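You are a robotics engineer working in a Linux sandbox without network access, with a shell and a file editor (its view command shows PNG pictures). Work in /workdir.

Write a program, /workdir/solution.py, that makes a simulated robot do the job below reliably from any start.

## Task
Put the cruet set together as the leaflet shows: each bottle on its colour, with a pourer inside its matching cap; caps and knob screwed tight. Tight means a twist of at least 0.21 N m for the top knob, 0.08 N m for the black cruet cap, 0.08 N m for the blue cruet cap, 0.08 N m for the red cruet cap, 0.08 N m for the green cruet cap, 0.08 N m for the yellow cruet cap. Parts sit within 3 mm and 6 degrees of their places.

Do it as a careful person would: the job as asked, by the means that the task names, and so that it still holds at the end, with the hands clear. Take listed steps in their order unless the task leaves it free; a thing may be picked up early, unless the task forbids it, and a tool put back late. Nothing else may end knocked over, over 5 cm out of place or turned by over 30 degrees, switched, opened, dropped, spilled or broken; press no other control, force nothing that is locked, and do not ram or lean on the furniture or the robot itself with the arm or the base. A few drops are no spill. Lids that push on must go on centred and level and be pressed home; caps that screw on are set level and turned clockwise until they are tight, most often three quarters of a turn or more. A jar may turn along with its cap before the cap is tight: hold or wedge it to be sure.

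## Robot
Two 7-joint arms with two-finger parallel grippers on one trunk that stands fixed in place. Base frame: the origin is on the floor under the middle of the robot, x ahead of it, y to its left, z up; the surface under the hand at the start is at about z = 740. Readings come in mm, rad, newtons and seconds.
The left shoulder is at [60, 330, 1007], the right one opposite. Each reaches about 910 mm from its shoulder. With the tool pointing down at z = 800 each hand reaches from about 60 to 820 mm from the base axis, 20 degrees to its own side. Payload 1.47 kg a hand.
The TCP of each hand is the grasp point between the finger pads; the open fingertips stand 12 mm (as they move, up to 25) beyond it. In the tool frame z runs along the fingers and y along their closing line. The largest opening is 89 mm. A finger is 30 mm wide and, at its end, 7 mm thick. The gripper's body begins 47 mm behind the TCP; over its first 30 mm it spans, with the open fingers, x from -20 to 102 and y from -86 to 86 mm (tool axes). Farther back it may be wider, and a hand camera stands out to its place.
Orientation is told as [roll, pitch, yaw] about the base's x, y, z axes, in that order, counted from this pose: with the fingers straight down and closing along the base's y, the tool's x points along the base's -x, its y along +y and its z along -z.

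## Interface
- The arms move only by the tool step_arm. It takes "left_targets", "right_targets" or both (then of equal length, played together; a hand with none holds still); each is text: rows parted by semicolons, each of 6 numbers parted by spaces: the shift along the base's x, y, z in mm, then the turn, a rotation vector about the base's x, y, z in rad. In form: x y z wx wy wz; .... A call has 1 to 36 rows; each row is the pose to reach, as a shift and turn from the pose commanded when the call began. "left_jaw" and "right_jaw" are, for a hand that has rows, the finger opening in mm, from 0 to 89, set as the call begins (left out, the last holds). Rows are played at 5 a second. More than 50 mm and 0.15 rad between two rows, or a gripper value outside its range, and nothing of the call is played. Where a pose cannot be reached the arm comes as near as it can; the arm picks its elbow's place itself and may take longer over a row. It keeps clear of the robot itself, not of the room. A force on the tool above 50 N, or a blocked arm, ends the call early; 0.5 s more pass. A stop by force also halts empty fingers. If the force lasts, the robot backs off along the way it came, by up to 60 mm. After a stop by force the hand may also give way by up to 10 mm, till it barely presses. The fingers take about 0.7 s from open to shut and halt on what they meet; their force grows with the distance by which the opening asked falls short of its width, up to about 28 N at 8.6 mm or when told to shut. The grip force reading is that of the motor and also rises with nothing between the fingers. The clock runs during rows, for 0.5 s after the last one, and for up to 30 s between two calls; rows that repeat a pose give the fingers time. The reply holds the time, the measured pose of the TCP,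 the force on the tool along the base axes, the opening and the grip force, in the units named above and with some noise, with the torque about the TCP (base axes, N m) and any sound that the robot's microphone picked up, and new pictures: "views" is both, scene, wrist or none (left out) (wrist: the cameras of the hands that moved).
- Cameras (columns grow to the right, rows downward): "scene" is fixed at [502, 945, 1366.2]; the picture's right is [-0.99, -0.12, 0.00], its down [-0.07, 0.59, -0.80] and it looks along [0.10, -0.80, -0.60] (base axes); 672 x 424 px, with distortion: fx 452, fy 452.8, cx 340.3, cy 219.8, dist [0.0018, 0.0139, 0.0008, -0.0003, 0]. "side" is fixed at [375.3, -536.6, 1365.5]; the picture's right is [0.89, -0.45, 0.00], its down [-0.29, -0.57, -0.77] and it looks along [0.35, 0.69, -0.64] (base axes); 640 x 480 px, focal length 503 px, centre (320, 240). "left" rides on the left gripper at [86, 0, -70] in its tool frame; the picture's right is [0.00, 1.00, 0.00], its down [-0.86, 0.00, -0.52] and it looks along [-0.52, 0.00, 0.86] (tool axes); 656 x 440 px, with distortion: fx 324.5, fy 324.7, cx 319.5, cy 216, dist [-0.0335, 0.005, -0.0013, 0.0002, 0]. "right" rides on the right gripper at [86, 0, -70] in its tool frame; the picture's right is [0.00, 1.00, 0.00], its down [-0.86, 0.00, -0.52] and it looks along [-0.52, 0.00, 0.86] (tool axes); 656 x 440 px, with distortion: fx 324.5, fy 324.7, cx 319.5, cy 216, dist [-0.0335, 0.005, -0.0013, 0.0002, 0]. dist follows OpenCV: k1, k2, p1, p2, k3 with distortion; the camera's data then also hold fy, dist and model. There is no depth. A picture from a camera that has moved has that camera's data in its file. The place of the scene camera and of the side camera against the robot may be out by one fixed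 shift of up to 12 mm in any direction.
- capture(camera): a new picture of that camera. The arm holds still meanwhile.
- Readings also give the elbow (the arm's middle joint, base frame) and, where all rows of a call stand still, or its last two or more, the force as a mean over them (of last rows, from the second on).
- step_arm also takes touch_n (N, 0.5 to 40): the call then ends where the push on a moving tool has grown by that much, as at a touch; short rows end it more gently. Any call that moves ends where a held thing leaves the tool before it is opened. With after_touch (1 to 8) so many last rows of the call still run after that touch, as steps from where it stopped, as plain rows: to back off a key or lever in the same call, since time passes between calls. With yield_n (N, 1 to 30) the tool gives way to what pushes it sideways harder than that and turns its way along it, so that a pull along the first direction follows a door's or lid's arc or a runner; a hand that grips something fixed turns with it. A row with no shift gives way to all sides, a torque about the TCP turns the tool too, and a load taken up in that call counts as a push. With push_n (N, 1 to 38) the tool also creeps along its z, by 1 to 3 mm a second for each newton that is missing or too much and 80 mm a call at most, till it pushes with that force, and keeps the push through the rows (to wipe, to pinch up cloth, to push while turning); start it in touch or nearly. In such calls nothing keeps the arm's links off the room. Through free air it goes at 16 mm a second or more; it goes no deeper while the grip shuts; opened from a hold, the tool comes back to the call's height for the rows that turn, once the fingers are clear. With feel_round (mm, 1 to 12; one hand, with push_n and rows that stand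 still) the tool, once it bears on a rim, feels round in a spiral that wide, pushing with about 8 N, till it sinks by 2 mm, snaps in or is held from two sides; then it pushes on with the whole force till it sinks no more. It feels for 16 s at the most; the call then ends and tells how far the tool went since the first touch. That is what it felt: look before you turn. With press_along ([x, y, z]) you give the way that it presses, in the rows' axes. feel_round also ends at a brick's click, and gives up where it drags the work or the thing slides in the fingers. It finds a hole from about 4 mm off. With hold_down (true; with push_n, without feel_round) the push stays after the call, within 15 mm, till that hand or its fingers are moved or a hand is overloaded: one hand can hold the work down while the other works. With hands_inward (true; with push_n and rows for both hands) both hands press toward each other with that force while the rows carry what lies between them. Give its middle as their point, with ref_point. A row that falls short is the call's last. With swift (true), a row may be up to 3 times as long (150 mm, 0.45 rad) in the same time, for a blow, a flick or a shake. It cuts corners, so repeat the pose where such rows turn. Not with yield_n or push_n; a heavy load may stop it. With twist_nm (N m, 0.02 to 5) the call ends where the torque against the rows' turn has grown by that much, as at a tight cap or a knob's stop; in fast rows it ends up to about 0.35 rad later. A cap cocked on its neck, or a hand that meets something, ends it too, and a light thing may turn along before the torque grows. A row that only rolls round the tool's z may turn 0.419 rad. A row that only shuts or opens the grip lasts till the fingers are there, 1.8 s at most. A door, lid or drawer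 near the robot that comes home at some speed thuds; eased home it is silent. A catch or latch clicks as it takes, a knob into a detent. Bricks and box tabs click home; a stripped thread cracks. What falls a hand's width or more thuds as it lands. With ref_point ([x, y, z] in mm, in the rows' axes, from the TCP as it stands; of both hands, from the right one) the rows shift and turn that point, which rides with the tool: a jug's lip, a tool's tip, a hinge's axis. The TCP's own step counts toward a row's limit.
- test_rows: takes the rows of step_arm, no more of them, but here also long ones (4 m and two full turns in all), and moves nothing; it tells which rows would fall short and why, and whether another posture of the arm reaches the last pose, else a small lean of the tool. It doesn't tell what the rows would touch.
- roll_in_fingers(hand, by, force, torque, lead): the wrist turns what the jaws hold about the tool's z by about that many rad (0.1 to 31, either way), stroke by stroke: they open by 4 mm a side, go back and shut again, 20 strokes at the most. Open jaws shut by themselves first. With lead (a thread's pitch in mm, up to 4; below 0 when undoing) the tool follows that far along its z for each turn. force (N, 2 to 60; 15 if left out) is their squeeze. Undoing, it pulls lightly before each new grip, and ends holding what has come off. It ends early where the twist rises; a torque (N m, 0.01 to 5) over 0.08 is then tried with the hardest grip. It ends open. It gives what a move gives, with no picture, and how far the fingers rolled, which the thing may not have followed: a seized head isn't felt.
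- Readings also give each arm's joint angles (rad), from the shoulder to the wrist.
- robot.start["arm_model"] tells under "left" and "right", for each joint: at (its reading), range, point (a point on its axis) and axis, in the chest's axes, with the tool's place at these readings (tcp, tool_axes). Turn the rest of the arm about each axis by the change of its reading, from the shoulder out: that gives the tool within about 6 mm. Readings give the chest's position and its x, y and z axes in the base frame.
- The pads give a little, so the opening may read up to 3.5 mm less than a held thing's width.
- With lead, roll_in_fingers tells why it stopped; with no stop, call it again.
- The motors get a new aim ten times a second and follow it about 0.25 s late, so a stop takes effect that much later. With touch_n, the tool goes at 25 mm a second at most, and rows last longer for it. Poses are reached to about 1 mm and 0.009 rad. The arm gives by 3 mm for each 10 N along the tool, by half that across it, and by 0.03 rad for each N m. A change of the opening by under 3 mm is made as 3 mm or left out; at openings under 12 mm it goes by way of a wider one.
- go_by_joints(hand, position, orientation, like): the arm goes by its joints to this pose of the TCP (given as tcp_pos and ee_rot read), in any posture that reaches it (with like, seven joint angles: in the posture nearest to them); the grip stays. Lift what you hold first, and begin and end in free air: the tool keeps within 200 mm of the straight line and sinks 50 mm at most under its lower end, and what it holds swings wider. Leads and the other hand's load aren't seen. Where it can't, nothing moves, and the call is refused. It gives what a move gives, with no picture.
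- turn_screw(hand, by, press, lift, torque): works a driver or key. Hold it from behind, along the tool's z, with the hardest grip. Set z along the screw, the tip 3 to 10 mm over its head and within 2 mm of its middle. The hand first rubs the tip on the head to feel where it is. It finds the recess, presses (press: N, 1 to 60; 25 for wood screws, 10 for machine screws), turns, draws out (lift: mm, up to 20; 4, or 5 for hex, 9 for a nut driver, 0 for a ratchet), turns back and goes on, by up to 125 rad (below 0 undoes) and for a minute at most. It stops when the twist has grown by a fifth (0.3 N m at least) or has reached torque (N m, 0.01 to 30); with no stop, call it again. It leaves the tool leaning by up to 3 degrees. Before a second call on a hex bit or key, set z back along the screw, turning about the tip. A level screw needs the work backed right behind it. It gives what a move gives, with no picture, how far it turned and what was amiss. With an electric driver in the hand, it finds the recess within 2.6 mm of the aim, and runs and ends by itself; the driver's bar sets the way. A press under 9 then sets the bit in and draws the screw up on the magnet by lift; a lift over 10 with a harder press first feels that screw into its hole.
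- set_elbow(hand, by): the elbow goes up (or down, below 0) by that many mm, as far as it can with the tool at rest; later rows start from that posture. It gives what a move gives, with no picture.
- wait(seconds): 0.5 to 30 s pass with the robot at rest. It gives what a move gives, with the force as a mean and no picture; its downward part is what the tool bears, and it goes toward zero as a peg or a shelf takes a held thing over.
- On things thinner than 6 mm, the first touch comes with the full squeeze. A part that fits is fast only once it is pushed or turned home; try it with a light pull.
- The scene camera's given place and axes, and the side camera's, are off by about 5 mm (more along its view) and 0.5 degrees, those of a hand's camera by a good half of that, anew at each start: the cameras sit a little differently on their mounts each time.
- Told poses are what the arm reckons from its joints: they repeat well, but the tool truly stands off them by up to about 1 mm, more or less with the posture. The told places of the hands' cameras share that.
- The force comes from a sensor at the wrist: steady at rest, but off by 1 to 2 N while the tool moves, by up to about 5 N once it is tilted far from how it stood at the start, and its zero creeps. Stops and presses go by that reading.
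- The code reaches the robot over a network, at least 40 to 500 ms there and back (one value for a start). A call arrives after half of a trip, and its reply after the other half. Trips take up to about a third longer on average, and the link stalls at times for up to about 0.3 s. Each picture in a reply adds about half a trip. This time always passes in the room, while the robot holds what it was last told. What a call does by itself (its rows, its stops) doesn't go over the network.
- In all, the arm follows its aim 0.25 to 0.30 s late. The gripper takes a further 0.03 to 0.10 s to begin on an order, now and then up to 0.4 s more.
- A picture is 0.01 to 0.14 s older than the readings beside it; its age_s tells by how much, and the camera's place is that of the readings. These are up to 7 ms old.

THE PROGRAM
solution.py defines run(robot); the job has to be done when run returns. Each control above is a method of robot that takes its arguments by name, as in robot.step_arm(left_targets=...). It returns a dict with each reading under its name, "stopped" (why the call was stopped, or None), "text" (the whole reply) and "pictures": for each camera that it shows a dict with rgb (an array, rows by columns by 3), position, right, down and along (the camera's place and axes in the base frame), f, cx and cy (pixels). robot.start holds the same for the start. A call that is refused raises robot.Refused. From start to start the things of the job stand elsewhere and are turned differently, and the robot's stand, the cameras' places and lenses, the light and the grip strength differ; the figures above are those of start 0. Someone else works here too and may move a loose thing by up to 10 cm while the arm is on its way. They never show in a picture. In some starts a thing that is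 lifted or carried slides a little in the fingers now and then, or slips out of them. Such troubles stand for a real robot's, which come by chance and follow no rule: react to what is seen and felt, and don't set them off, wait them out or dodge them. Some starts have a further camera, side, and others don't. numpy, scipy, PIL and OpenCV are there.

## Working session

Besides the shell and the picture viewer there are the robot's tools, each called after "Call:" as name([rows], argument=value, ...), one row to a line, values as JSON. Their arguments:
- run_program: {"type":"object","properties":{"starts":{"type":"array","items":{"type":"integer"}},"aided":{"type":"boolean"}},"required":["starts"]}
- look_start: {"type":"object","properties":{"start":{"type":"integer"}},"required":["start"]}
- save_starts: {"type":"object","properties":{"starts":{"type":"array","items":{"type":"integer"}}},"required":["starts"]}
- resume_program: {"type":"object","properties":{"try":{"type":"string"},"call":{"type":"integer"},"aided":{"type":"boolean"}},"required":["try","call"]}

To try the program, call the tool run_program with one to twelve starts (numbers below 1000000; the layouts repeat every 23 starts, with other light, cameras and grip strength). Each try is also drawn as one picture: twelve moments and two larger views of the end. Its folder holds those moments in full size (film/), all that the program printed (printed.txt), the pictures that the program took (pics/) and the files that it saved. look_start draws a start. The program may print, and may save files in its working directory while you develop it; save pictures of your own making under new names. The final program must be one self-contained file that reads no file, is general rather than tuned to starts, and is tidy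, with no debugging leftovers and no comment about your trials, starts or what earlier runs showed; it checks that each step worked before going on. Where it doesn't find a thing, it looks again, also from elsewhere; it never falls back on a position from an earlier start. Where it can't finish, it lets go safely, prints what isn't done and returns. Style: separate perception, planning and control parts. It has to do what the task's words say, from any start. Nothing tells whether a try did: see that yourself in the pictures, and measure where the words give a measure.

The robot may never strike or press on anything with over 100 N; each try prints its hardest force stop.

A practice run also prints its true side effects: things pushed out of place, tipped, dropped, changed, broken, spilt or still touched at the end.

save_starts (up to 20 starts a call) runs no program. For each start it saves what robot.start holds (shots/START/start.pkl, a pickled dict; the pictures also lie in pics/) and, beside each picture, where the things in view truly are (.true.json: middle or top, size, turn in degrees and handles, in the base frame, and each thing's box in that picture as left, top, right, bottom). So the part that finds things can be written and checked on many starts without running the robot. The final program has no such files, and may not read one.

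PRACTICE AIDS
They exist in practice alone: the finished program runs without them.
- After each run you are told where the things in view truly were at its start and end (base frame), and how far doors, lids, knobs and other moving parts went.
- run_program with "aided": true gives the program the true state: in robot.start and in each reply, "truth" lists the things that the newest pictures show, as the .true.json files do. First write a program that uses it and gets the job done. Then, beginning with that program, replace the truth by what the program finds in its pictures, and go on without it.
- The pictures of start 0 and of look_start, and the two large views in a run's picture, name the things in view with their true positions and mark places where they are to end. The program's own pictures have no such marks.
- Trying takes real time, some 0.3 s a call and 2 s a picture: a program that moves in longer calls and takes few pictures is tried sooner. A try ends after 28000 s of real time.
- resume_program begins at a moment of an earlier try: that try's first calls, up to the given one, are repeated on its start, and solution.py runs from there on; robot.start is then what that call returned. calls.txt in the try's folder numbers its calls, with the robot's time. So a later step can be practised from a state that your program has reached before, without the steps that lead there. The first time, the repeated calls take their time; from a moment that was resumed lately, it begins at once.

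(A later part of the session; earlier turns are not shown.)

```bash
cd /workdir && cat src/30_finding* src/35_close*
```

```text
# --------------------------------------------------------------------------------------------
# Perception: finding things anywhere on the table
# --------------------------------------------------------------------------------------------

SLIDE = (4, 4, 0, 0, 0, 0)  # freedoms for refine()
SLIDE_AND_TURN = (4, 4, 0, 0, 0, 0.1)
LOOSE = (4, 4, 0.5, 0.02, 0.02, 0.2)


class Chart:
    """A level grid on which several views are laid over each other."""

    def __init__(self, views, pitch, area=((320, 900), (-400, 760))):
        self.views, self.pitch = views, pitch
        self.grid = np.dstack(np.meshgrid(*(np.arange(a, b, pitch) for a, b in area), indexing="ij"))

    def blend(self, z, layer):
        """The mean, over the views, of layer(view, its picture laid flat at this height)."""
        points = np.insert(self.grid, 2, z, axis=2)
        total, count = 0, 0.3
        for view in self.views:
            pixels = view.project(points).astype(np.float32)
            seen = cv2.remap(view.clear, pixels, None, cv2.INTER_LINEAR)[..., None]
            flat = cv2.remap(view.image, pixels, None, cv2.INTER_LINEAR, borderMode=cv2.BORDER_REPLICATE)
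            total, count = total + seen * np.atleast_3d(layer(view, flat)), count + seen
        return np.squeeze(total / count)

    def painted(self, z, name):
        return self.blend(z, lambda view, flat: paint(flat, name))

    def polar(self, reach):
        line = self.pitch * np.arange(-int(reach / self.pitch) - 2, int(reach / self.pitch) + 3)
        return np.hypot(line[:, None], line), np.arctan2(line[:, None], line)

    def mean_round(self, values, inner, outer):
        """The mean of the values over a ring round each cell."""
        off, _ = self.polar(outer)
        ring = (off >= inner) & (off <= outer)
        return cv2.filter2D(values, -1, ring / ring.sum(), borderType=cv2.BORDER_CONSTANT)

    def circles(self, z, *radii):
        """How well each cell fits as the middle of level circles at this height."""
        grain = self.blend(z, lambda view, flat: grain_of(flat, view.noise))
        off, angle = self.polar(max(radii))
        ring = sum(ramp(abs(off - radius), self.pitch, 0) for radius in radii)
        return sum(cv2.filter2D(grain[..., i], -1, wave(2 * angle) * ring / ring.sum(), borderType=cv2.BORDER_CONSTANT)
                   for i, wave in enumerate((np.cos, np.sin)))

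    def peaks(self, values, least, count, spacing=14):
        """The places of the highest local maxima."""
        found = (values > least) & (values >= ndimage.maximum_filter(values, 2 * int(spacing / self.pitch) + 1))
        return self.grid[found][np.argsort(-values[found])[:count]]


def best(parts, count=1):
    return sorted(parts, key=lambda part: -part.score)[:count]


def find_mats(views):
    """The two mats, left one first."""
    chart = Chart(views, 4.0)
    like = chart.painted(MAT, "mat") - 0.4
    mats = []
    for shape in (RIGHT_MAT, LEFT_MAT):
        side = chart.grid[..., 1] > mats[0].origin[1] + 250 if mats else abs(chart.grid[..., 1] + 50) < 210
        fit = cv2.blur(like, tuple(np.rint(2 * shape.half[1::-1] / chart.pitch).astype(int)), borderType=cv2.BORDER_CONSTANT)
        for place in chart.peaks(fit * side, 0.05, 1):
            guesses = [Part(shape, at_height(place, TABLE), tilted(h, 0)) for h in np.arange(-12, 12.1, 1.0) * DEG]
            mats.append(refine(best(search(guesses, views, 20, 2))[0], views, SLIDE_AND_TURN))
    return mats[::-1]


def fittings_of(mats):
    return [Part(shape, mat.to_base(np.array([x, y, mat.shape.height])))
            for mat in mats for shape, x, y in FITTINGS[mat.shape]]


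def find_leaflet(views, mats):
    """The leaflet leans behind the gap between the mats."""
    foot = np.mean([mat.origin for mat in mats], 0) + [178, 25, 5]
    guesses = []
    for heading, aside in product(np.arange(-5, 5.1, 0.5) * DEG, (-60, -20, 20, 60)):
        axes = tilted(heading, -LEAFLET.lean)
        guesses.append(Part(LEAFLET, foot + [0, aside, 0] + axes @ [LEAFLET.half[0], 0, -LEAFLET.height], axes))
    return refine(best(search(guesses, views, 30, 2))[0], views, SLIDE_AND_TURN)


def supports(place, reach, mats):
    """The heights on which something within reach of a place may rest."""
    inside = max((-(abs(mat.to_own(at_height(place, 0)))[:2] - mat.shape.half[:2]).max() for mat in mats), default=-np.inf)
    return [MAT] * int(inside > -reach) + [TABLE] * int(inside < reach)


def paint_share(points, name, views, others=()):
    """The share of these points that shows in a paint."""
    colours = [view.colours(points[view.sees(points, others)]) for view in views]
    return paint(np.vstack([*colours, np.zeros((2, 3))]).astype(np.float32), name).mean()


def slot_colour_fit(stand, views):
    """How well the colours round the stand's slots agree with its heading."""
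    ring = 25 * level(headings(360, 12)) + 22 * UP
    return np.mean([paint_share(stand.to_base(slot + ring), colour, views) for slot, colour in zip(SLOTS, COLOURS)])


def find_stand(views, shape=STAND):
    """The stand, bare or as the shape that it has with parts on it."""
    chart = Chart(views, 1.5)
    wood = chart.painted(TABLE + 15, "wood")
    disc = chart.mean_round(wood, 0, 92) - chart.mean_round(wood, 98, 115)
    places = chart.peaks(np.maximum(disc, 0) * chart.circles(TABLE + 14.3, 92), 0.01, 3)
    found = [best(search([Part(shape, at_height(place, TABLE), tilted(h, 0)) for h in headings(72, 2)], views, 4, 1))[0]
             for place in places]
    for stand in best(found):
        stand = refine(stand, views, SLIDE_AND_TURN)
        return max((stand.moved(turn=UP * k * SLOT_ANGLE) for k in range(5)), key=lambda s: slot_colour_fit(s, views))
    return None


def band_share(bottle, colour, views, others=()):
    """The share of a bottle's band that shows in a colour."""
    outward = level(headings(360, 15)) @ bottle.axes.T
    colours = [np.zeros((3, 3))]
    for view in views:
        ray = view.eye - bottle.middle
        facing = outward[outward @ ray > 21 + 0.25 * norm(ray)]
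        points = np.vstack([bottle.along(z) + 21 * facing for z in (49, 57, 64)])
        colours.append(view.colours(points[view.sees(points, screens_for(view, bottle.middle, 25, others))]))
    return paint(np.vstack(colours).astype(np.float32), colour).mean()


def paint_fit(part, name, views):
    """The shares of a part's silhouette and of its surroundings that show in a paint."""
    sums = np.zeros((2, 2))
    for view in views:
        inside = view.covered([part])
        for i, region in enumerate((inside, grown(inside, 7) - grown(inside, 2))):
            colours = view.image[region * view.clear > 0]
            sums[i] += (paint(colours, name).sum(), len(colours)) if len(colours) else (0, 0)
    return sums[:, 0] / (sums[:, 1] + 100)


def mouth_fit(cap, views):
    """Above zero if the cap's open end shows dark inside its rim and its closed end does not."""
    outward = level(headings(360, 15)) @ cap.axes.T
    total, weight = 0.0, 0.2
    for view, (end, sign) in product(views, ((cap.origin, 1), (cap.top, -1))):
        facing = sign * cap.axis @ (end - view.eye) / norm(end - view.eye) - 0.15
        if facing > 0 and view.sees(end + 13 * outward).mean() > 0.7:
            inside, rim = (np.median(view.colours(end + radius * outward).mean(1)) + 0.03 for radius in (8, 13.5))
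            total, weight = total + facing * sign * np.clip(np.log(rim / inside) - 0.12, -0.15, 0.15), weight + facing
    return total / weight


def paint_of(shape, colour):
    return colour or {KNOB: "black", SHORT_SLEEVE: "wood", LONG_SLEEVE: "wood"}.get(shape)


def likeness(part, views, others=()):
    """How well edges and paint together bear out a part."""
    fit = 1.0
    if part.shape is BOTTLE:
        fit = min(1.0, 2 * band_share(part, part.colour, views, others))
    elif part.shape is POURER:
        fit = 1 - paint_fit(part, "mat", views)[0]
    elif paint_of(*part.kind):
        fill, spill = paint_fit(part, paint_of(*part.kind), views)
        fit = (fill - spill) * (0.9 + 1.5 * mouth_fit(part, views) if part.shape is CAP else 1)
    in_sight = ramp(max((view.sees(part.skin()).mean() for view in views), default=0), 0.3, 0.75)
    return edge_score(part, views, others) * np.sqrt(max(fit, 0)) * in_sight * (0.85 if part.tilt > 150 * DEG else 1)


def fits_near(kind, place, reach, views, others, mats, pitch=1.5):
    """The best few poses of a part that rests near a place."""
    shape, colour = kind
    views = [view for view in views if view.sees(at_height(place, MAT + 10) + 20 * level(headings(360, 90))).any()]
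    found = []
    for tilt, support in product(shape.rests, supports(place, reach + 8, mats)):
        turns = headings(360, pitch * min(13.3, 333 / shape.height)) if np.sin(tilt) > 0.1 else [0.0]
        found += best(search([resting(shape, place, support, h, tilt, colour) for h in turns], views, reach, pitch, others), 2)
    return [refine(part, views, LOOSE, others, (3, 2, 2)) for part in best(found, 4)]


def speckle(view, flat):
    """How far each cell stands out from the usual colour round it, as steel does."""
    colours = np.clip(160 * cv2.blur(flat, (2, 2)), 0, 255).astype(np.uint8)
    excess = (colours - cv2.medianBlur(colours, 25).astype(np.float32)) / 160
    grey, blue = excess.mean(2), cv2.blur(excess[..., 2] - excess[..., 0], (3, 3))
    return np.minimum(np.maximum(grey, -0.4 * grey) + np.maximum(blue, 0), 0.25) * (1 - paint(flat, "mat"))


def work_area(mats):
    """The part of the table that is searched for parts."""
    left, right = (mat.origin for mat in mats)
    return (max(300, right[0] - 340), right[0] + 290), (right[1] - 305, left[1] + 330)


def overlap(a, b):
    depth = -min(a.shape.distance(a.to_own(b.skin())).min(), b.shape.distance(b.to_own(a.middle)))
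    return depth > 4 or norm(a.middle - b.middle) < 12


class Finder:
    """Finds loose parts in a set of views, the big ones first; known is what else stands there."""

    def __init__(self, views, known, mats, area):
        self.views, self.known, self.mats, self.area = views, list(known), mats, area
        self.rest = views

    def find(self, wanted):
        """wanted lists the kinds of the parts, each as often as it occurs."""
        wanted, found = list(wanted), []
        for stage, shapes, least in ((self.guards, {GUARD}, 0.3), (self.upright_bottles, {BOTTLE}, 0.35),
                                     (self.painted_parts, {BOTTLE, CAP, KNOB, SHORT_SLEEVE, LONG_SLEEVE}, 0.28),
                                     (self.pourers, {POURER}, 0.15)):
            kinds = [kind for kind in dict.fromkeys(wanted) if kind[0] in shapes]
            if not kinds:
                continue
            self.rest = [view.without(self.known, self.mats) for view in self.views]
            judges = (self.views, self.known) if shapes == {BOTTLE} else (self.rest, ())
            candidates = [replace(part, score=likeness(part, *judges)) for part in stage(kinds)]
            for part in best(candidates, None):
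                if part.score > least and part.kind in wanted and not any(overlap(part, other) for other in self.known):
                    wanted.remove(part.kind)
                    found.append(part)
                    self.known.append(part)
        return found

    def guards(self, kinds):
        chart, found = Chart(self.rest, 1.5, self.area), []
        rings = np.maximum(chart.circles(MAT + 3, 23.5, 26.5), chart.circles(TABLE + 4, 23.5, 26.5))
        for place in chart.peaks(chart.mean_round(np.maximum(rings, 0) ** 3, 55, 61), 0, 3):
            guesses = [resting(GUARD, place, z, h) for z in supports(place, 60, self.mats) for h in headings(72, 2)]
            found += best(search(guesses, self.rest, 6, 1.5))
        return [refine(guard, self.rest, (4, 4, 3, 0.05, 0.05, 0.1), (), (5, 4, 3, 2, 2)) for guard in best(found)]

    def upright_bottles(self, kinds):
        chart = Chart(self.views, 1.5, self.area)
        found = [refine(resting(BOTTLE, place, support), self.views, LOOSE, self.known, (3, 2, 2)) for support in (TABLE, MAT)
                 for place in chart.peaks(chart.circles(support + BOTTLE.height, 7.8, 11), 0.15, 8)]
        return [replace(bottle, colour=colour) for bottle in found for _, colour in kinds]

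    def painted_parts(self, kinds):
        chart, found = Chart(self.rest, 2.0, self.area), []
        for name in dict.fromkeys(paint_of(*kind) for kind in kinds):
            height, size = (4, 10) if name == "wood" else (11, 16)
            blobs = chart.painted(MAT + height, name)
            places = chart.peaks(chart.mean_round(blobs, 0, size) - chart.mean_round(blobs, 36, 42), 0.2, 4)
            for place, kind in product(places, [kind for kind in kinds if paint_of(*kind) == name]):
                found += fits_near(kind, place, 22 if kind[0] is LONG_SLEEVE else 12, self.views, self.known, self.mats)
        return found

    def pourers(self, kinds):
        chart = Chart(self.rest, 1.5, self.area)
        specks = np.maximum(chart.blend(MAT + 3, speckle), chart.blend(MAT + 13, speckle))
        places = chart.peaks(chart.mean_round(specks, 0, 11) - chart.mean_round(specks, 22, 28), 0.005, 20)
        return [part for place in places for part in fits_near(kinds[0], place, 12, self.views, self.known, self.mats)]


# --------------------------------------------------------------------------------------------
# Perception: close looks, and what is known of the table
# --------------------------------------------------------------------------------------------

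def find_again(part, views, others, mats):
    """A loose part as close views show it near where it is expected, or None."""
    rest = [view.without(others, mats) for view in views]
    judges = (views, others) if part.shape is BOTTLE else (rest, ())
    if part.shape is GUARD:
        found = [refine(track(part, views, others), views, (4, 4, 3, 0.05, 0.05, 0.1), others)]
    else:
        found = fits_near(part.kind, part.middle, 12, views, others, mats, 1.0)
    found = best(replace(fit, score=likeness(fit, *judges)) for fit in found)
    return upmost(found[0]) if found and found[0].score > (0.15 if part.shape is POURER else 0.28) else None


def track(part, views, others=()):
    """The stand or the guard, if it may have shifted and turned a little."""
    guesses = [part.moved(turn=UP * turn * DEG) for turn in range(-10, 11, 2)]
    return refine(best(search(guesses, views, 12, 1.0, others))[0], views, SLIDE_AND_TURN, others)


def find_guard_turn(guard, view, others):
    """The guard on the rod, however it is turned."""
    guesses = [guard.moved(turn=UP * turn) for turn in headings(72, 1) - SLOT_ANGLE / 2]
    return refine(best(search(guesses, [view], 1, 1.0, others))[0], [view], (0.5, 0.5, 3, 0.02, 0.02, 0.1), others, (3, 2, 2))


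def find_in_hand(part, view):
    """A part between the fingers, which may have slid on the pads."""
    return refine(part, [view], (2, 0, 3, 0, 0.05, 0.02), (), (8, 6, 4, 3, 2, 2), view.tool_axes)


class Bench:
    """What is known to be on the table; fitted lists the parts on the stand, in the stand's axes."""

    def __init__(self):
        self.mats, self.leaflet, self.stand, self.fitted, self.loose = [], None, None, [], []

    def on_stand(self, part):
        return replace(part, origin=self.stand.to_base(part.origin), axes=self.stand.axes @ part.axes)

    def assembly(self):
        return replace(self.stand, shape=stand_with(tuple(self.fitted)))

    def things(self, *but):
        """All that stands up from the table and the mats."""
        things = [self.leaflet, self.stand, *self.loose, *(self.on_stand(part) for part in self.fitted if part not in but)]
        return [thing for thing in things if thing and thing not in but]

    def relief(self, *but):
        return Relief([*self.mats, *fittings_of(self.mats), *self.things(*but)])
```

```bash
cd /workdir && cat src/40_planning* src/45_plan2*
```

```text
# --------------------------------------------------------------------------------------------
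# Planning: reach, clearance and routes
# --------------------------------------------------------------------------------------------

def box_points(boxes, spacing):
    """Points all over the faces of boxes."""
    found = []
    for box in boxes:
        bounds = box.reshape(3, 2)
        grid = np.array(list(product(*(np.linspace(a, b, int(np.ceil((b - a) / spacing)) + 1) for a, b in bounds))))
        found.append(grid[((grid == bounds[:, 0]) | (grid == bounds[:, 1])).any(1)])
    return np.vstack(found)


@lru_cache(maxsize=None)
def hand_points(opening):
    """Points on the fingers, closely spaced, and on the rest of the hand (tool axes)."""
    boxes = finger_boxes(opening)
    slim = boxes[:, 4] > fingertip(opening) - 50
    return box_points(boxes[slim], 4), box_points([*boxes[~slim], *HAND_BOXES], 14)


class Relief:
    """The height of whatever stands on the table, on a grid of 1 mm."""
    CORNER, SIZE = np.array([200, -450]), np.array([780, 1250])

    def __init__(self, things):
        heights = np.full(self.SIZE, TABLE, np.float32)
        hulls = [thing.to_base(hull) for thing in things for hull in thing.shape.hulls]
        for hull in sorted(hulls, key=lambda points: points[:, 2].max()):
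            cells = np.rint(hull[:, :2] - self.CORNER).astype(np.int32)
            cv2.fillConvexPoly(heights, cv2.convexHull(cells[:, ::-1].copy()), float(hull[:, 2].max()))
        self.widened = {0: heights}

    def under(self, points, margin=0):
        """The greatest height within a margin of each point."""
        if margin not in self.widened:
            known = max(m for m in self.widened if m < margin)
            heights = self.widened[known]
            for m in range(known, margin):
                heights = cv2.dilate(heights, cv2.getStructuringElement((cv2.MORPH_CROSS, cv2.MORPH_RECT)[m % 2], (3, 3)))
            self.widened[margin] = heights
        cells = np.clip(np.rint(points[..., :2] - self.CORNER).astype(int), 0, self.SIZE - 1)
        return self.widened[margin][cells[..., 0], cells[..., 1]]

    def depth(self, points, margin=0):
        """How far the points have to rise to keep that margin from everything."""
        return (self.under(points, margin) - points[:, 2]).max()


CRUISE = TABLE + 205


class Reach:
    """The geometry of one arm. A pose's coordinates are its place, its heading and its lean as a rotation vector."""
    STRETCH, FOLDED = 638, 215  # shoulder to wrist
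    UPPER_ARM, FOREARM = 298, 351
    WRIST = box_points(np.array([(-120, 45, -50, 50, -50, 0)], float), 25)

    def __init__(self, side):
        self.side = side
        self.shoulder = np.array([60.0, 330.0 if side == "left" else -330.0, 1007.0])

    def outward(self, place):
        return heading_of(place[:2] - self.shoulder[:2])

    def coordinates(self, pose):
        pointing, outward = pose.axes[:, 2], self.outward(pose.origin)
        lean = np.array([pointing[1], -pointing[0], 0]) / np.sinc(np.arccos(min(1.0, -pointing[2])) / np.pi)
        heading = heading_of(turned(-lean) @ pose.axes[:, 0])
        return np.array([*pose.origin, outward + wrap(heading - outward), *lean[:2]])

    @staticmethod
    def pose_at(coordinates):
        return Pose(coordinates[:3], turned([*coordinates[4:], 0]) @ hand_axes(coordinates[3]))

    def elbow(self, wrist):
        span = wrist - self.shoulder
        length = norm(span)
        along = min(self.UPPER_ARM, (length ** 2 + self.UPPER_ARM ** 2 - self.FOREARM ** 2) / (2 * length))
        return self.shoulder + along * span / length + np.sqrt(self.UPPER_ARM ** 2 - along ** 2) * unit(across(UP, span))

    def wrist(self, pose):
        """The wrist joint stands off the tool's axis, on the side of the elbow; its x points back to that axis."""
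        pointing = pose.axes[:, 2]
        side = -level(self.outward(pose.origin))
        for _ in range(2):
            side = unit(across(self.elbow(pose.origin - 247 * pointing + 76 * side) - pose.origin, pointing))
        return Pose(pose.origin - 247 * pointing + 76 * side, np.column_stack([-side, np.cross(pointing, side), -pointing]))

    def twist(self, pose):
        """The angle of the last joint."""
        return heading_of(pose.axes[:, 0] @ self.wrist(pose).axes)

    def allows(self, pose):
        """Whether a pose is in reach and well away from those in which the tool's axis meets the elbow."""
        wrist = self.wrist(pose)
        elbow = across(self.elbow(wrist.origin) - pose.origin, pose.axes[:, 2])
        return (abs(self.twist(pose)) < 2.55 and self.FOLDED < norm(wrist.origin - self.shoulder) < self.STRETCH
                and norm(elbow) > 110 + 1.2 * max(0, elbow[2]) * (pose.axes[:, 2] @ level(self.outward(pose.origin)) > 0))

    def bulk(self, pose, opening):
        """Points on the fingers, and on the rest of the hand and the wrist."""
        fingers, rest = (pose.to_base(points) for points in hand_points(round(opening)))
        return fingers, np.vstack([rest, self.wrist(pose).to_base(self.WRIST)])

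    def clearance(self, pose, opening, relief):
        """The room that the hand has to all sides if it comes straight down to a pose; -1 if it has none."""
        fingers, rest = self.bulk(pose, opening)
        room = -1
        for margin in (0, 1, 2, 3, 5, 8):
            if relief.depth(fingers, margin) > -1 or relief.depth(rest, margin + 6) > -4:
                break
            room = margin
        return room

    def above(self, pose, load, relief):
        """The pose, raised till the load and the hand, however far it is open, are well clear of everything."""
        points = [load.at(pose).skin()] if load else []
        points = np.vstack(points + [np.vstack(self.bulk(pose, opening)) for opening in ([load.width] if load else [20, 89])])
        return pose.raised(max(0, relief.depth(points, 14) + 14, MAT + 38 - points[:, 2].min()))

    def headroom(self, pose):
        """How far a pose can be raised."""
        span = self.wrist(pose).origin - self.shoulder
        return np.sqrt(max(0, (self.STRETCH - 8) ** 2 - span[:2] @ span[:2])) - span[2]

    def line(self, start, goal, step, swing=0.13):
        """Poses that lead straight to a goal, each at most a step and a swing from the last."""
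        a, b = self.coordinates(start), self.coordinates(goal)
        count = 1 + int(max(norm(b[:3] - a[:3]) / step, norm(b[3:] - a[3:]) / swing))
        while True:
            poses = [self.pose_at(c) for c in np.linspace(a, b, count + 1)]
            if all(norm(p.turn_to(q)) <= swing for p, q in zip(poses, poses[1:])):
                return poses[1:]
            count += 1

    def route(self, start, goal, load, relief):
        """Poses that lead from above a start to above a goal. A load is kept low; an empty hand goes far at full height."""
        way = [start, *self.line(start, goal, 10, 0.045)]
        least = np.array([self.above(pose, load, relief).origin[2] for pose in way])
        if not load and apart(start.origin, goal.origin) > 150:
            least = np.maximum(least, [min(CRUISE, pose.origin[2] + self.headroom(pose)) for pose in way])
        index = np.arange(len(way))
        heights = (ndimage.maximum_filter1d(least, 3) - 8 * abs(index - index[:, None])).max(1)
        heights = np.minimum(np.maximum.accumulate(heights), np.maximum.accumulate(heights[::-1])[::-1])
        return [way[i].raised(heights[i] - way[i].origin[2]) for i in [*index[:-1:3], -1]]


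# --------------------------------------------------------------------------------------------
# Planning: grasps, and moves that bring a part upright and within the left hand's reach
# --------------------------------------------------------------------------------------------

LEANS = (-38 * DEG, 58.1 * DEG)  # the camera is on the lower side below zero


@dataclass(eq=False)
class Grasp:
    """A hand's pose on a part; it also stands for the load while the hand holds it."""
    side: str
    part: Part
    pose: Pose
    width: float
    opening: float
    merit: float = 0.0

    def at(self, pose):
        """The part when the hand has a pose."""
        return self.part.carried(self.pose, pose)

    def pose_for(self, origin, axes):
        """The pose with these tool axes that puts the part's foot at a point."""
        return Pose(origin - self.at(Pose(np.zeros(3), axes)).origin, axes)


def stands(part):
    return part.tilt < 15 * DEG


def grip_pose(part, station, width, axes, depth=8.0, aside=0.0):
    """The pose that has a point of the part's axis so deep between the pads and so far off their middle."""
    return Pose(part.along(station) - axes @ [aside, 0, fingertip(width) - depth], axes)


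def grip_options(part, straight):
    """Tool axes, height on the part's axis, width, depth and offset on the pads of all ways to take a part."""
    if straight:
        settle = turned(np.cross(UP, part.axis)) if part.shape is GUARD else np.eye(3)
        return [(settle @ hand_axes(h), *STANDING_GRIP[part.shape], 8, 0) for h in headings(360, 7.5)]
    if abs(part.axis[2]) > 0.9:
        grip = (STANDING_GRIP if stands(part) else LYING_GRIP)[part.shape]
        leans = (0, 15, 28, 40) if stands(part) else (-35, 0, 15, 30, 45, 55)
        return [(hand_axes(h, lean * DEG), *grip, depth, aside) for h, lean, depth, aside
                in product(headings(360, 15), leans, (8, 4), (0,) if stands(part) else (-9, 0, 9))]
    crosswise = [turned(roll * DEG * part.axis) @ hand_axes(part.heading + flip, lean * DEG)
                 for flip, lean, roll in product((0, np.pi), (-35, -25, -15, 0, 15, 30, 45, 55), (0, -12, 12, -24, 24))
                 if roll == 0 or lean in (-15, 0, 15, 30)]
    options = [(axes, *LYING_GRIP[part.shape], depth, aside) for axes, depth, aside in product(crosswise, (9, 6, 4), (0, -5, 5, -9, 9))]
    if part.shape.height < 75:
        options += [(hand_axes(part.heading + flip, lean * DEG), part.shape.height / 2, part.shape.height, depth, 0)
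                    for flip, lean, depth in product((-np.pi / 2, np.pi / 2), (0, 15, 30), (3, 0, -3))]
    return options


def grasps(reach, part, relief, straight=False):
    """The grasps of a part that an arm can come down to, the best first; straight ones are along the part's axis."""
    found = []
    for axes, station, width, depth, aside in grip_options(part, straight):
        pose = grip_pose(part, station, width, axes, depth, aside)
        shut = pose.to_base(hand_points(round(width + 1.5))[0])
        if relief.depth(shut) > -1 or not (reach.allows(pose) and reach.allows(pose.raised(120))):
            continue
        if width != part.shape.height and part.shape.distance(part.to_own(shut)).min() < 0:
            continue
        rooms = {gap: reach.clearance(pose, width + 2 * gap, relief) for gap in (6, 4, 2.5)}
        gap = max(rooms, key=lambda g: min(g, rooms[g] + 0.5))
        merit = (min(gap, rooms[gap] + 0.5, 3.5) + 0.1 * (gap + rooms[gap]) + 0.3 * depth - 0.1 * abs(aside)
                 - np.arccos(min(1.0, -axes[2, 2])) - 3 * abs(axes[2, 1]) - 0.2 * abs(reach.twist(pose)))
        if rooms[gap] >= 0:
            found.append(Grasp(reach.side, part, pose, width, width + 2 * gap, merit))
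    return sorted(found, key=lambda grasp: -grasp.merit)


def free_spots(relief, mats, count=8):
    """Flat free places that suit both arms, the roomiest first."""
    grid = np.array(list(product(np.arange(-260, 0, 15) + mats[1].origin[0], range(-200, 301, 15))))
    heights = relief.under(grid)
    flat = abs(relief.under(grid[:, None] + 30 * level(headings(360, 45))[:, :2]) - heights[:, None]).max(1) < 1
    room = sum(relief.under(grid, margin) < heights + 11 for margin in (30, 45, 60, 80, 100))
    stretch = sum(np.maximum(abs(norm(grid - Reach(side).shoulder[:2], axis=1) - 500) - 30, 0) for side in ("left", "right"))
    spots = []
    for i in np.argsort(stretch / 40 - room + 0.5 * (heights > TABLE) + abs(grid[:, 0] - mats[1].origin[0] + 225) / 200):
        if flat[i] and room[i] and all(apart(grid[i], spot) > 40 for spot in spots) and len(spots) < count:
            spots.append(at_height(grid[i], heights[i]))
    return spots


def work_left(part):
    """A measure of the handling that a part still needs at a free spot: it is best stood up with its top toward the arm."""
    if stands(part):
        return 10 * part.tilt
    away = abs(wrap(heading_of(-part.axis) - Reach("left").outward(part.origin), np.pi if part.shape in SLEEVES else 2 * np.pi))
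    return 10 + 10 * part.tilt + 2 * away


def set_down_leans(grasp):
    """The leans of the hand at which its load can be let go of."""
    x, y, z = grasp.part.axis @ grasp.pose.axes
    if abs(y) > 0.7:
        return [0.0]
    rests = [*grasp.part.shape.rests, *([np.pi] if grasp.part.shape in SLEEVES else [])]
    leans = [wrap(np.arctan2(x, -z) - sign * tilt) for tilt in rests for sign in ((1, -1) if np.sin(tilt) > 0.1 else (1,))]
    return [np.clip(lean, *LEANS) for lean in leans if LEANS[0] - 3 * DEG < lean < LEANS[1] + 3 * DEG]


def set_downs(reach, grasp, spots, relief):
    """Merits and poses of the ways in which a hand can set its load down, the best first."""
    found = []
    for lean, heading in product(set_down_leans(grasp), headings(360, 20)):
        axes = hand_axes(heading, lean)
        hanging = upmost(grasp.at(Pose(np.zeros(3), axes)))
        foot = at_height(hanging.middle, hanging.skin()[:, 2].min())
        fall = max(0, foot[2] + 1.1 - (hand_points(round(grasp.width))[0] @ axes[2]).min())
        for rank, spot in enumerate(spots if fall < (2.5 if stands(hanging) else 12) else []):
            pose = Pose(spot - foot + fall * UP, axes)
            if not reach.allows(pose) or relief.depth(grasp.at(pose).skin(), 8) > 0.5:
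                continue
            if reach.clearance(pose, grasp.width + 12, relief) >= 5 and reach.allows(pose.raised(120)):
                awkward = abs(reach.twist(pose)) * (0.2 + abs(lean))
                found.append((-work_left(upmost(grasp.at(pose))) - 0.3 * fall - 0.3 * rank - awkward, pose))
                break
    return sorted(found, key=lambda option: -option[0])


def transfers(part, relief, mats):
    """Grasps, each with a pose to let go at, that bring a part nearer to standing before the left hand; the best first."""
    spots, found = free_spots(relief, mats), []
    for reach in (Reach("left"), Reach("right")):
        tried = Counter()
        for grasp in grasps(reach, part, relief):
            slant = tuple(np.rint(8 * part.axis @ grasp.pose.axes))
            tried[slant] += 1
            if tried[slant] <= (2 if stands(part) else 6):
                found += [(grasp.merit + merit, grasp, pose) for merit, pose in set_downs(reach, grasp, spots, relief)[:1]]
    return [option[1:] for option in sorted(found, key=lambda option: -option[0])]


# --------------------------------------------------------------------------------------------
# Planning: viewpoints, and the work at the stand
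# --------------------------------------------------------------------------------------------

EYE = np.array([86.0, 0.0, -70.0])  # tool axes


def viewpoints(reach, part, like, others, relief, count):
    """Poses, turned much like a given one, from which a hand's camera sees a part close by and from several sides."""
    outward, size = reach.outward(part.middle), np.hypot(part.shape.radius, part.shape.height / 2)
    screens = [other for other in others if apart(other.middle, part.middle) < other.shape.radius + 150]
    heading, options = reach.coordinates(like)[3], []
    attitudes = [*product([heading, *(outward + np.radians([-90, -45, 0, 45, 90]))], (0, 22)), (outward, 40)]
    for (heading, lean), aside in product(attitudes, (-55, 0, 55)):
        axes = hand_axes(heading, lean * DEG)
        pose = reach.above(Pose(part.middle - axes @ [35 - 0.3 * size, aside, 70 + 0.6 * size], axes), None, relief)
        ray = pose.to_own(part.middle) - EYE
        if reach.allows(pose) and 3 * DEG < np.arctan2(-ray[0], ray[2]) < 33 * DEG:
            seen = 1 - screened(part.skin(), pose.to_base(EYE), screens).mean()
            options.append((4 * seen - norm(ray) / 100 - 0.3 * norm(like.turn_to(pose)) - (lean / 35) ** 3, unit(axes @ ray), pose))
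    chosen = []
    for _ in range(min(count, len(options))):
        chosen.append(max(options, key=lambda o: o[0] - sum(2 * ramp(norm(o[1] - c[1]), 0.65, 0) for c in chosen)))
    return sorted((option[2] for option in chosen), key=lambda pose: -norm(like.turn_to(pose)))


def work_spot(relief, mats):
    """A roomy place for the stand, near the robot and in front of the gap between the mats."""
    gap = np.mean([mat.origin[:2] for mat in mats], 0)
    grid = np.array(list(product(np.arange(max(400, gap[0] - 250), 600, 10), np.arange(60, 350, 10))))
    room = sum(relief.under(grid, margin) < MAT + 9 for margin in (105, 115, 125, 140, 155, 170))
    merit = room - norm((grid - [425, gap[1] + 15]) / [30, 60], axis=1) - 100 * (relief.under(grid, 102) > TABLE)
    return at_height(grid[merit.argmax()], TABLE)


def seating(reach, load, seat, relief):
    """The pose in which a hand holds its load in its seat with the most room for its fingers."""
    upright = load.pose.axes.T @ load.part.axes
    options = []
    for heading in headings(360, 72 if seat.shape is GUARD else 9):
        pose = load.pose_for(seat.origin, seat.axes @ tilted(heading, 0) @ upright.T)
        if reach.allows(pose):
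            room = reach.clearance(pose.raised(WAY_IN[seat.shape][0]), load.width + 8, relief)
            options.append((room - abs(reach.twist(pose)), pose))
    return max(options, key=lambda option: option[0])[1]


def pressing(reach, stand, relief):
    """A pose in which shut fingers bear on the stand's rim, between two slots, with the hand well out of the way."""
    options = []
    for slot, swing, lean in product(range(5), range(-45, 46, 15), (60, 52, 45)):
        outward = stand.heading + (slot + 0.5) * SLOT_ANGLE
        heading = wrap(outward + np.pi + swing * DEG)
        axes = hand_axes(heading, lean * DEG)
        pose = Pose(stand.middle + 82 * level(outward) - axes @ [-15, 0, fingertip(0)], axes)
        if 70 * DEG < heading < 120 * DEG:
            options.append((reach.clearance(pose.raised(2), 0, relief) - abs(heading - 95 * DEG) + lean / 20, pose))
    return max(options, key=lambda option: option[0])[1]


def ring_grip(reach, guard, relief):
    """A pose in which the fingers take one of the guard's rings by its sides, with the hand leaning off the rod."""
    options = []
    for slot in SLOTS:
        ring = replace(guard, origin=guard.to_base(slot))
        pose = grip_pose(ring, 2.3, RING_WIDTH, hand_axes(heading_of(ring.origin - guard.origin), -20 * DEG), 6, -6)
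        if reach.allows(pose):
            options.append((reach.clearance(pose, RING_WIDTH + 10, relief) - abs(reach.twist(pose)), pose))
    return max(options, key=lambda option: option[0])[1]


HOLD_HEADING = 95 * DEG


def holding(bottle):
    """The pose in which the right hand grips a bottle from the side, just above the guard."""
    return grip_pose(bottle, 62, 42, hand_axes(HOLD_HEADING, 87 * DEG), 9)
```

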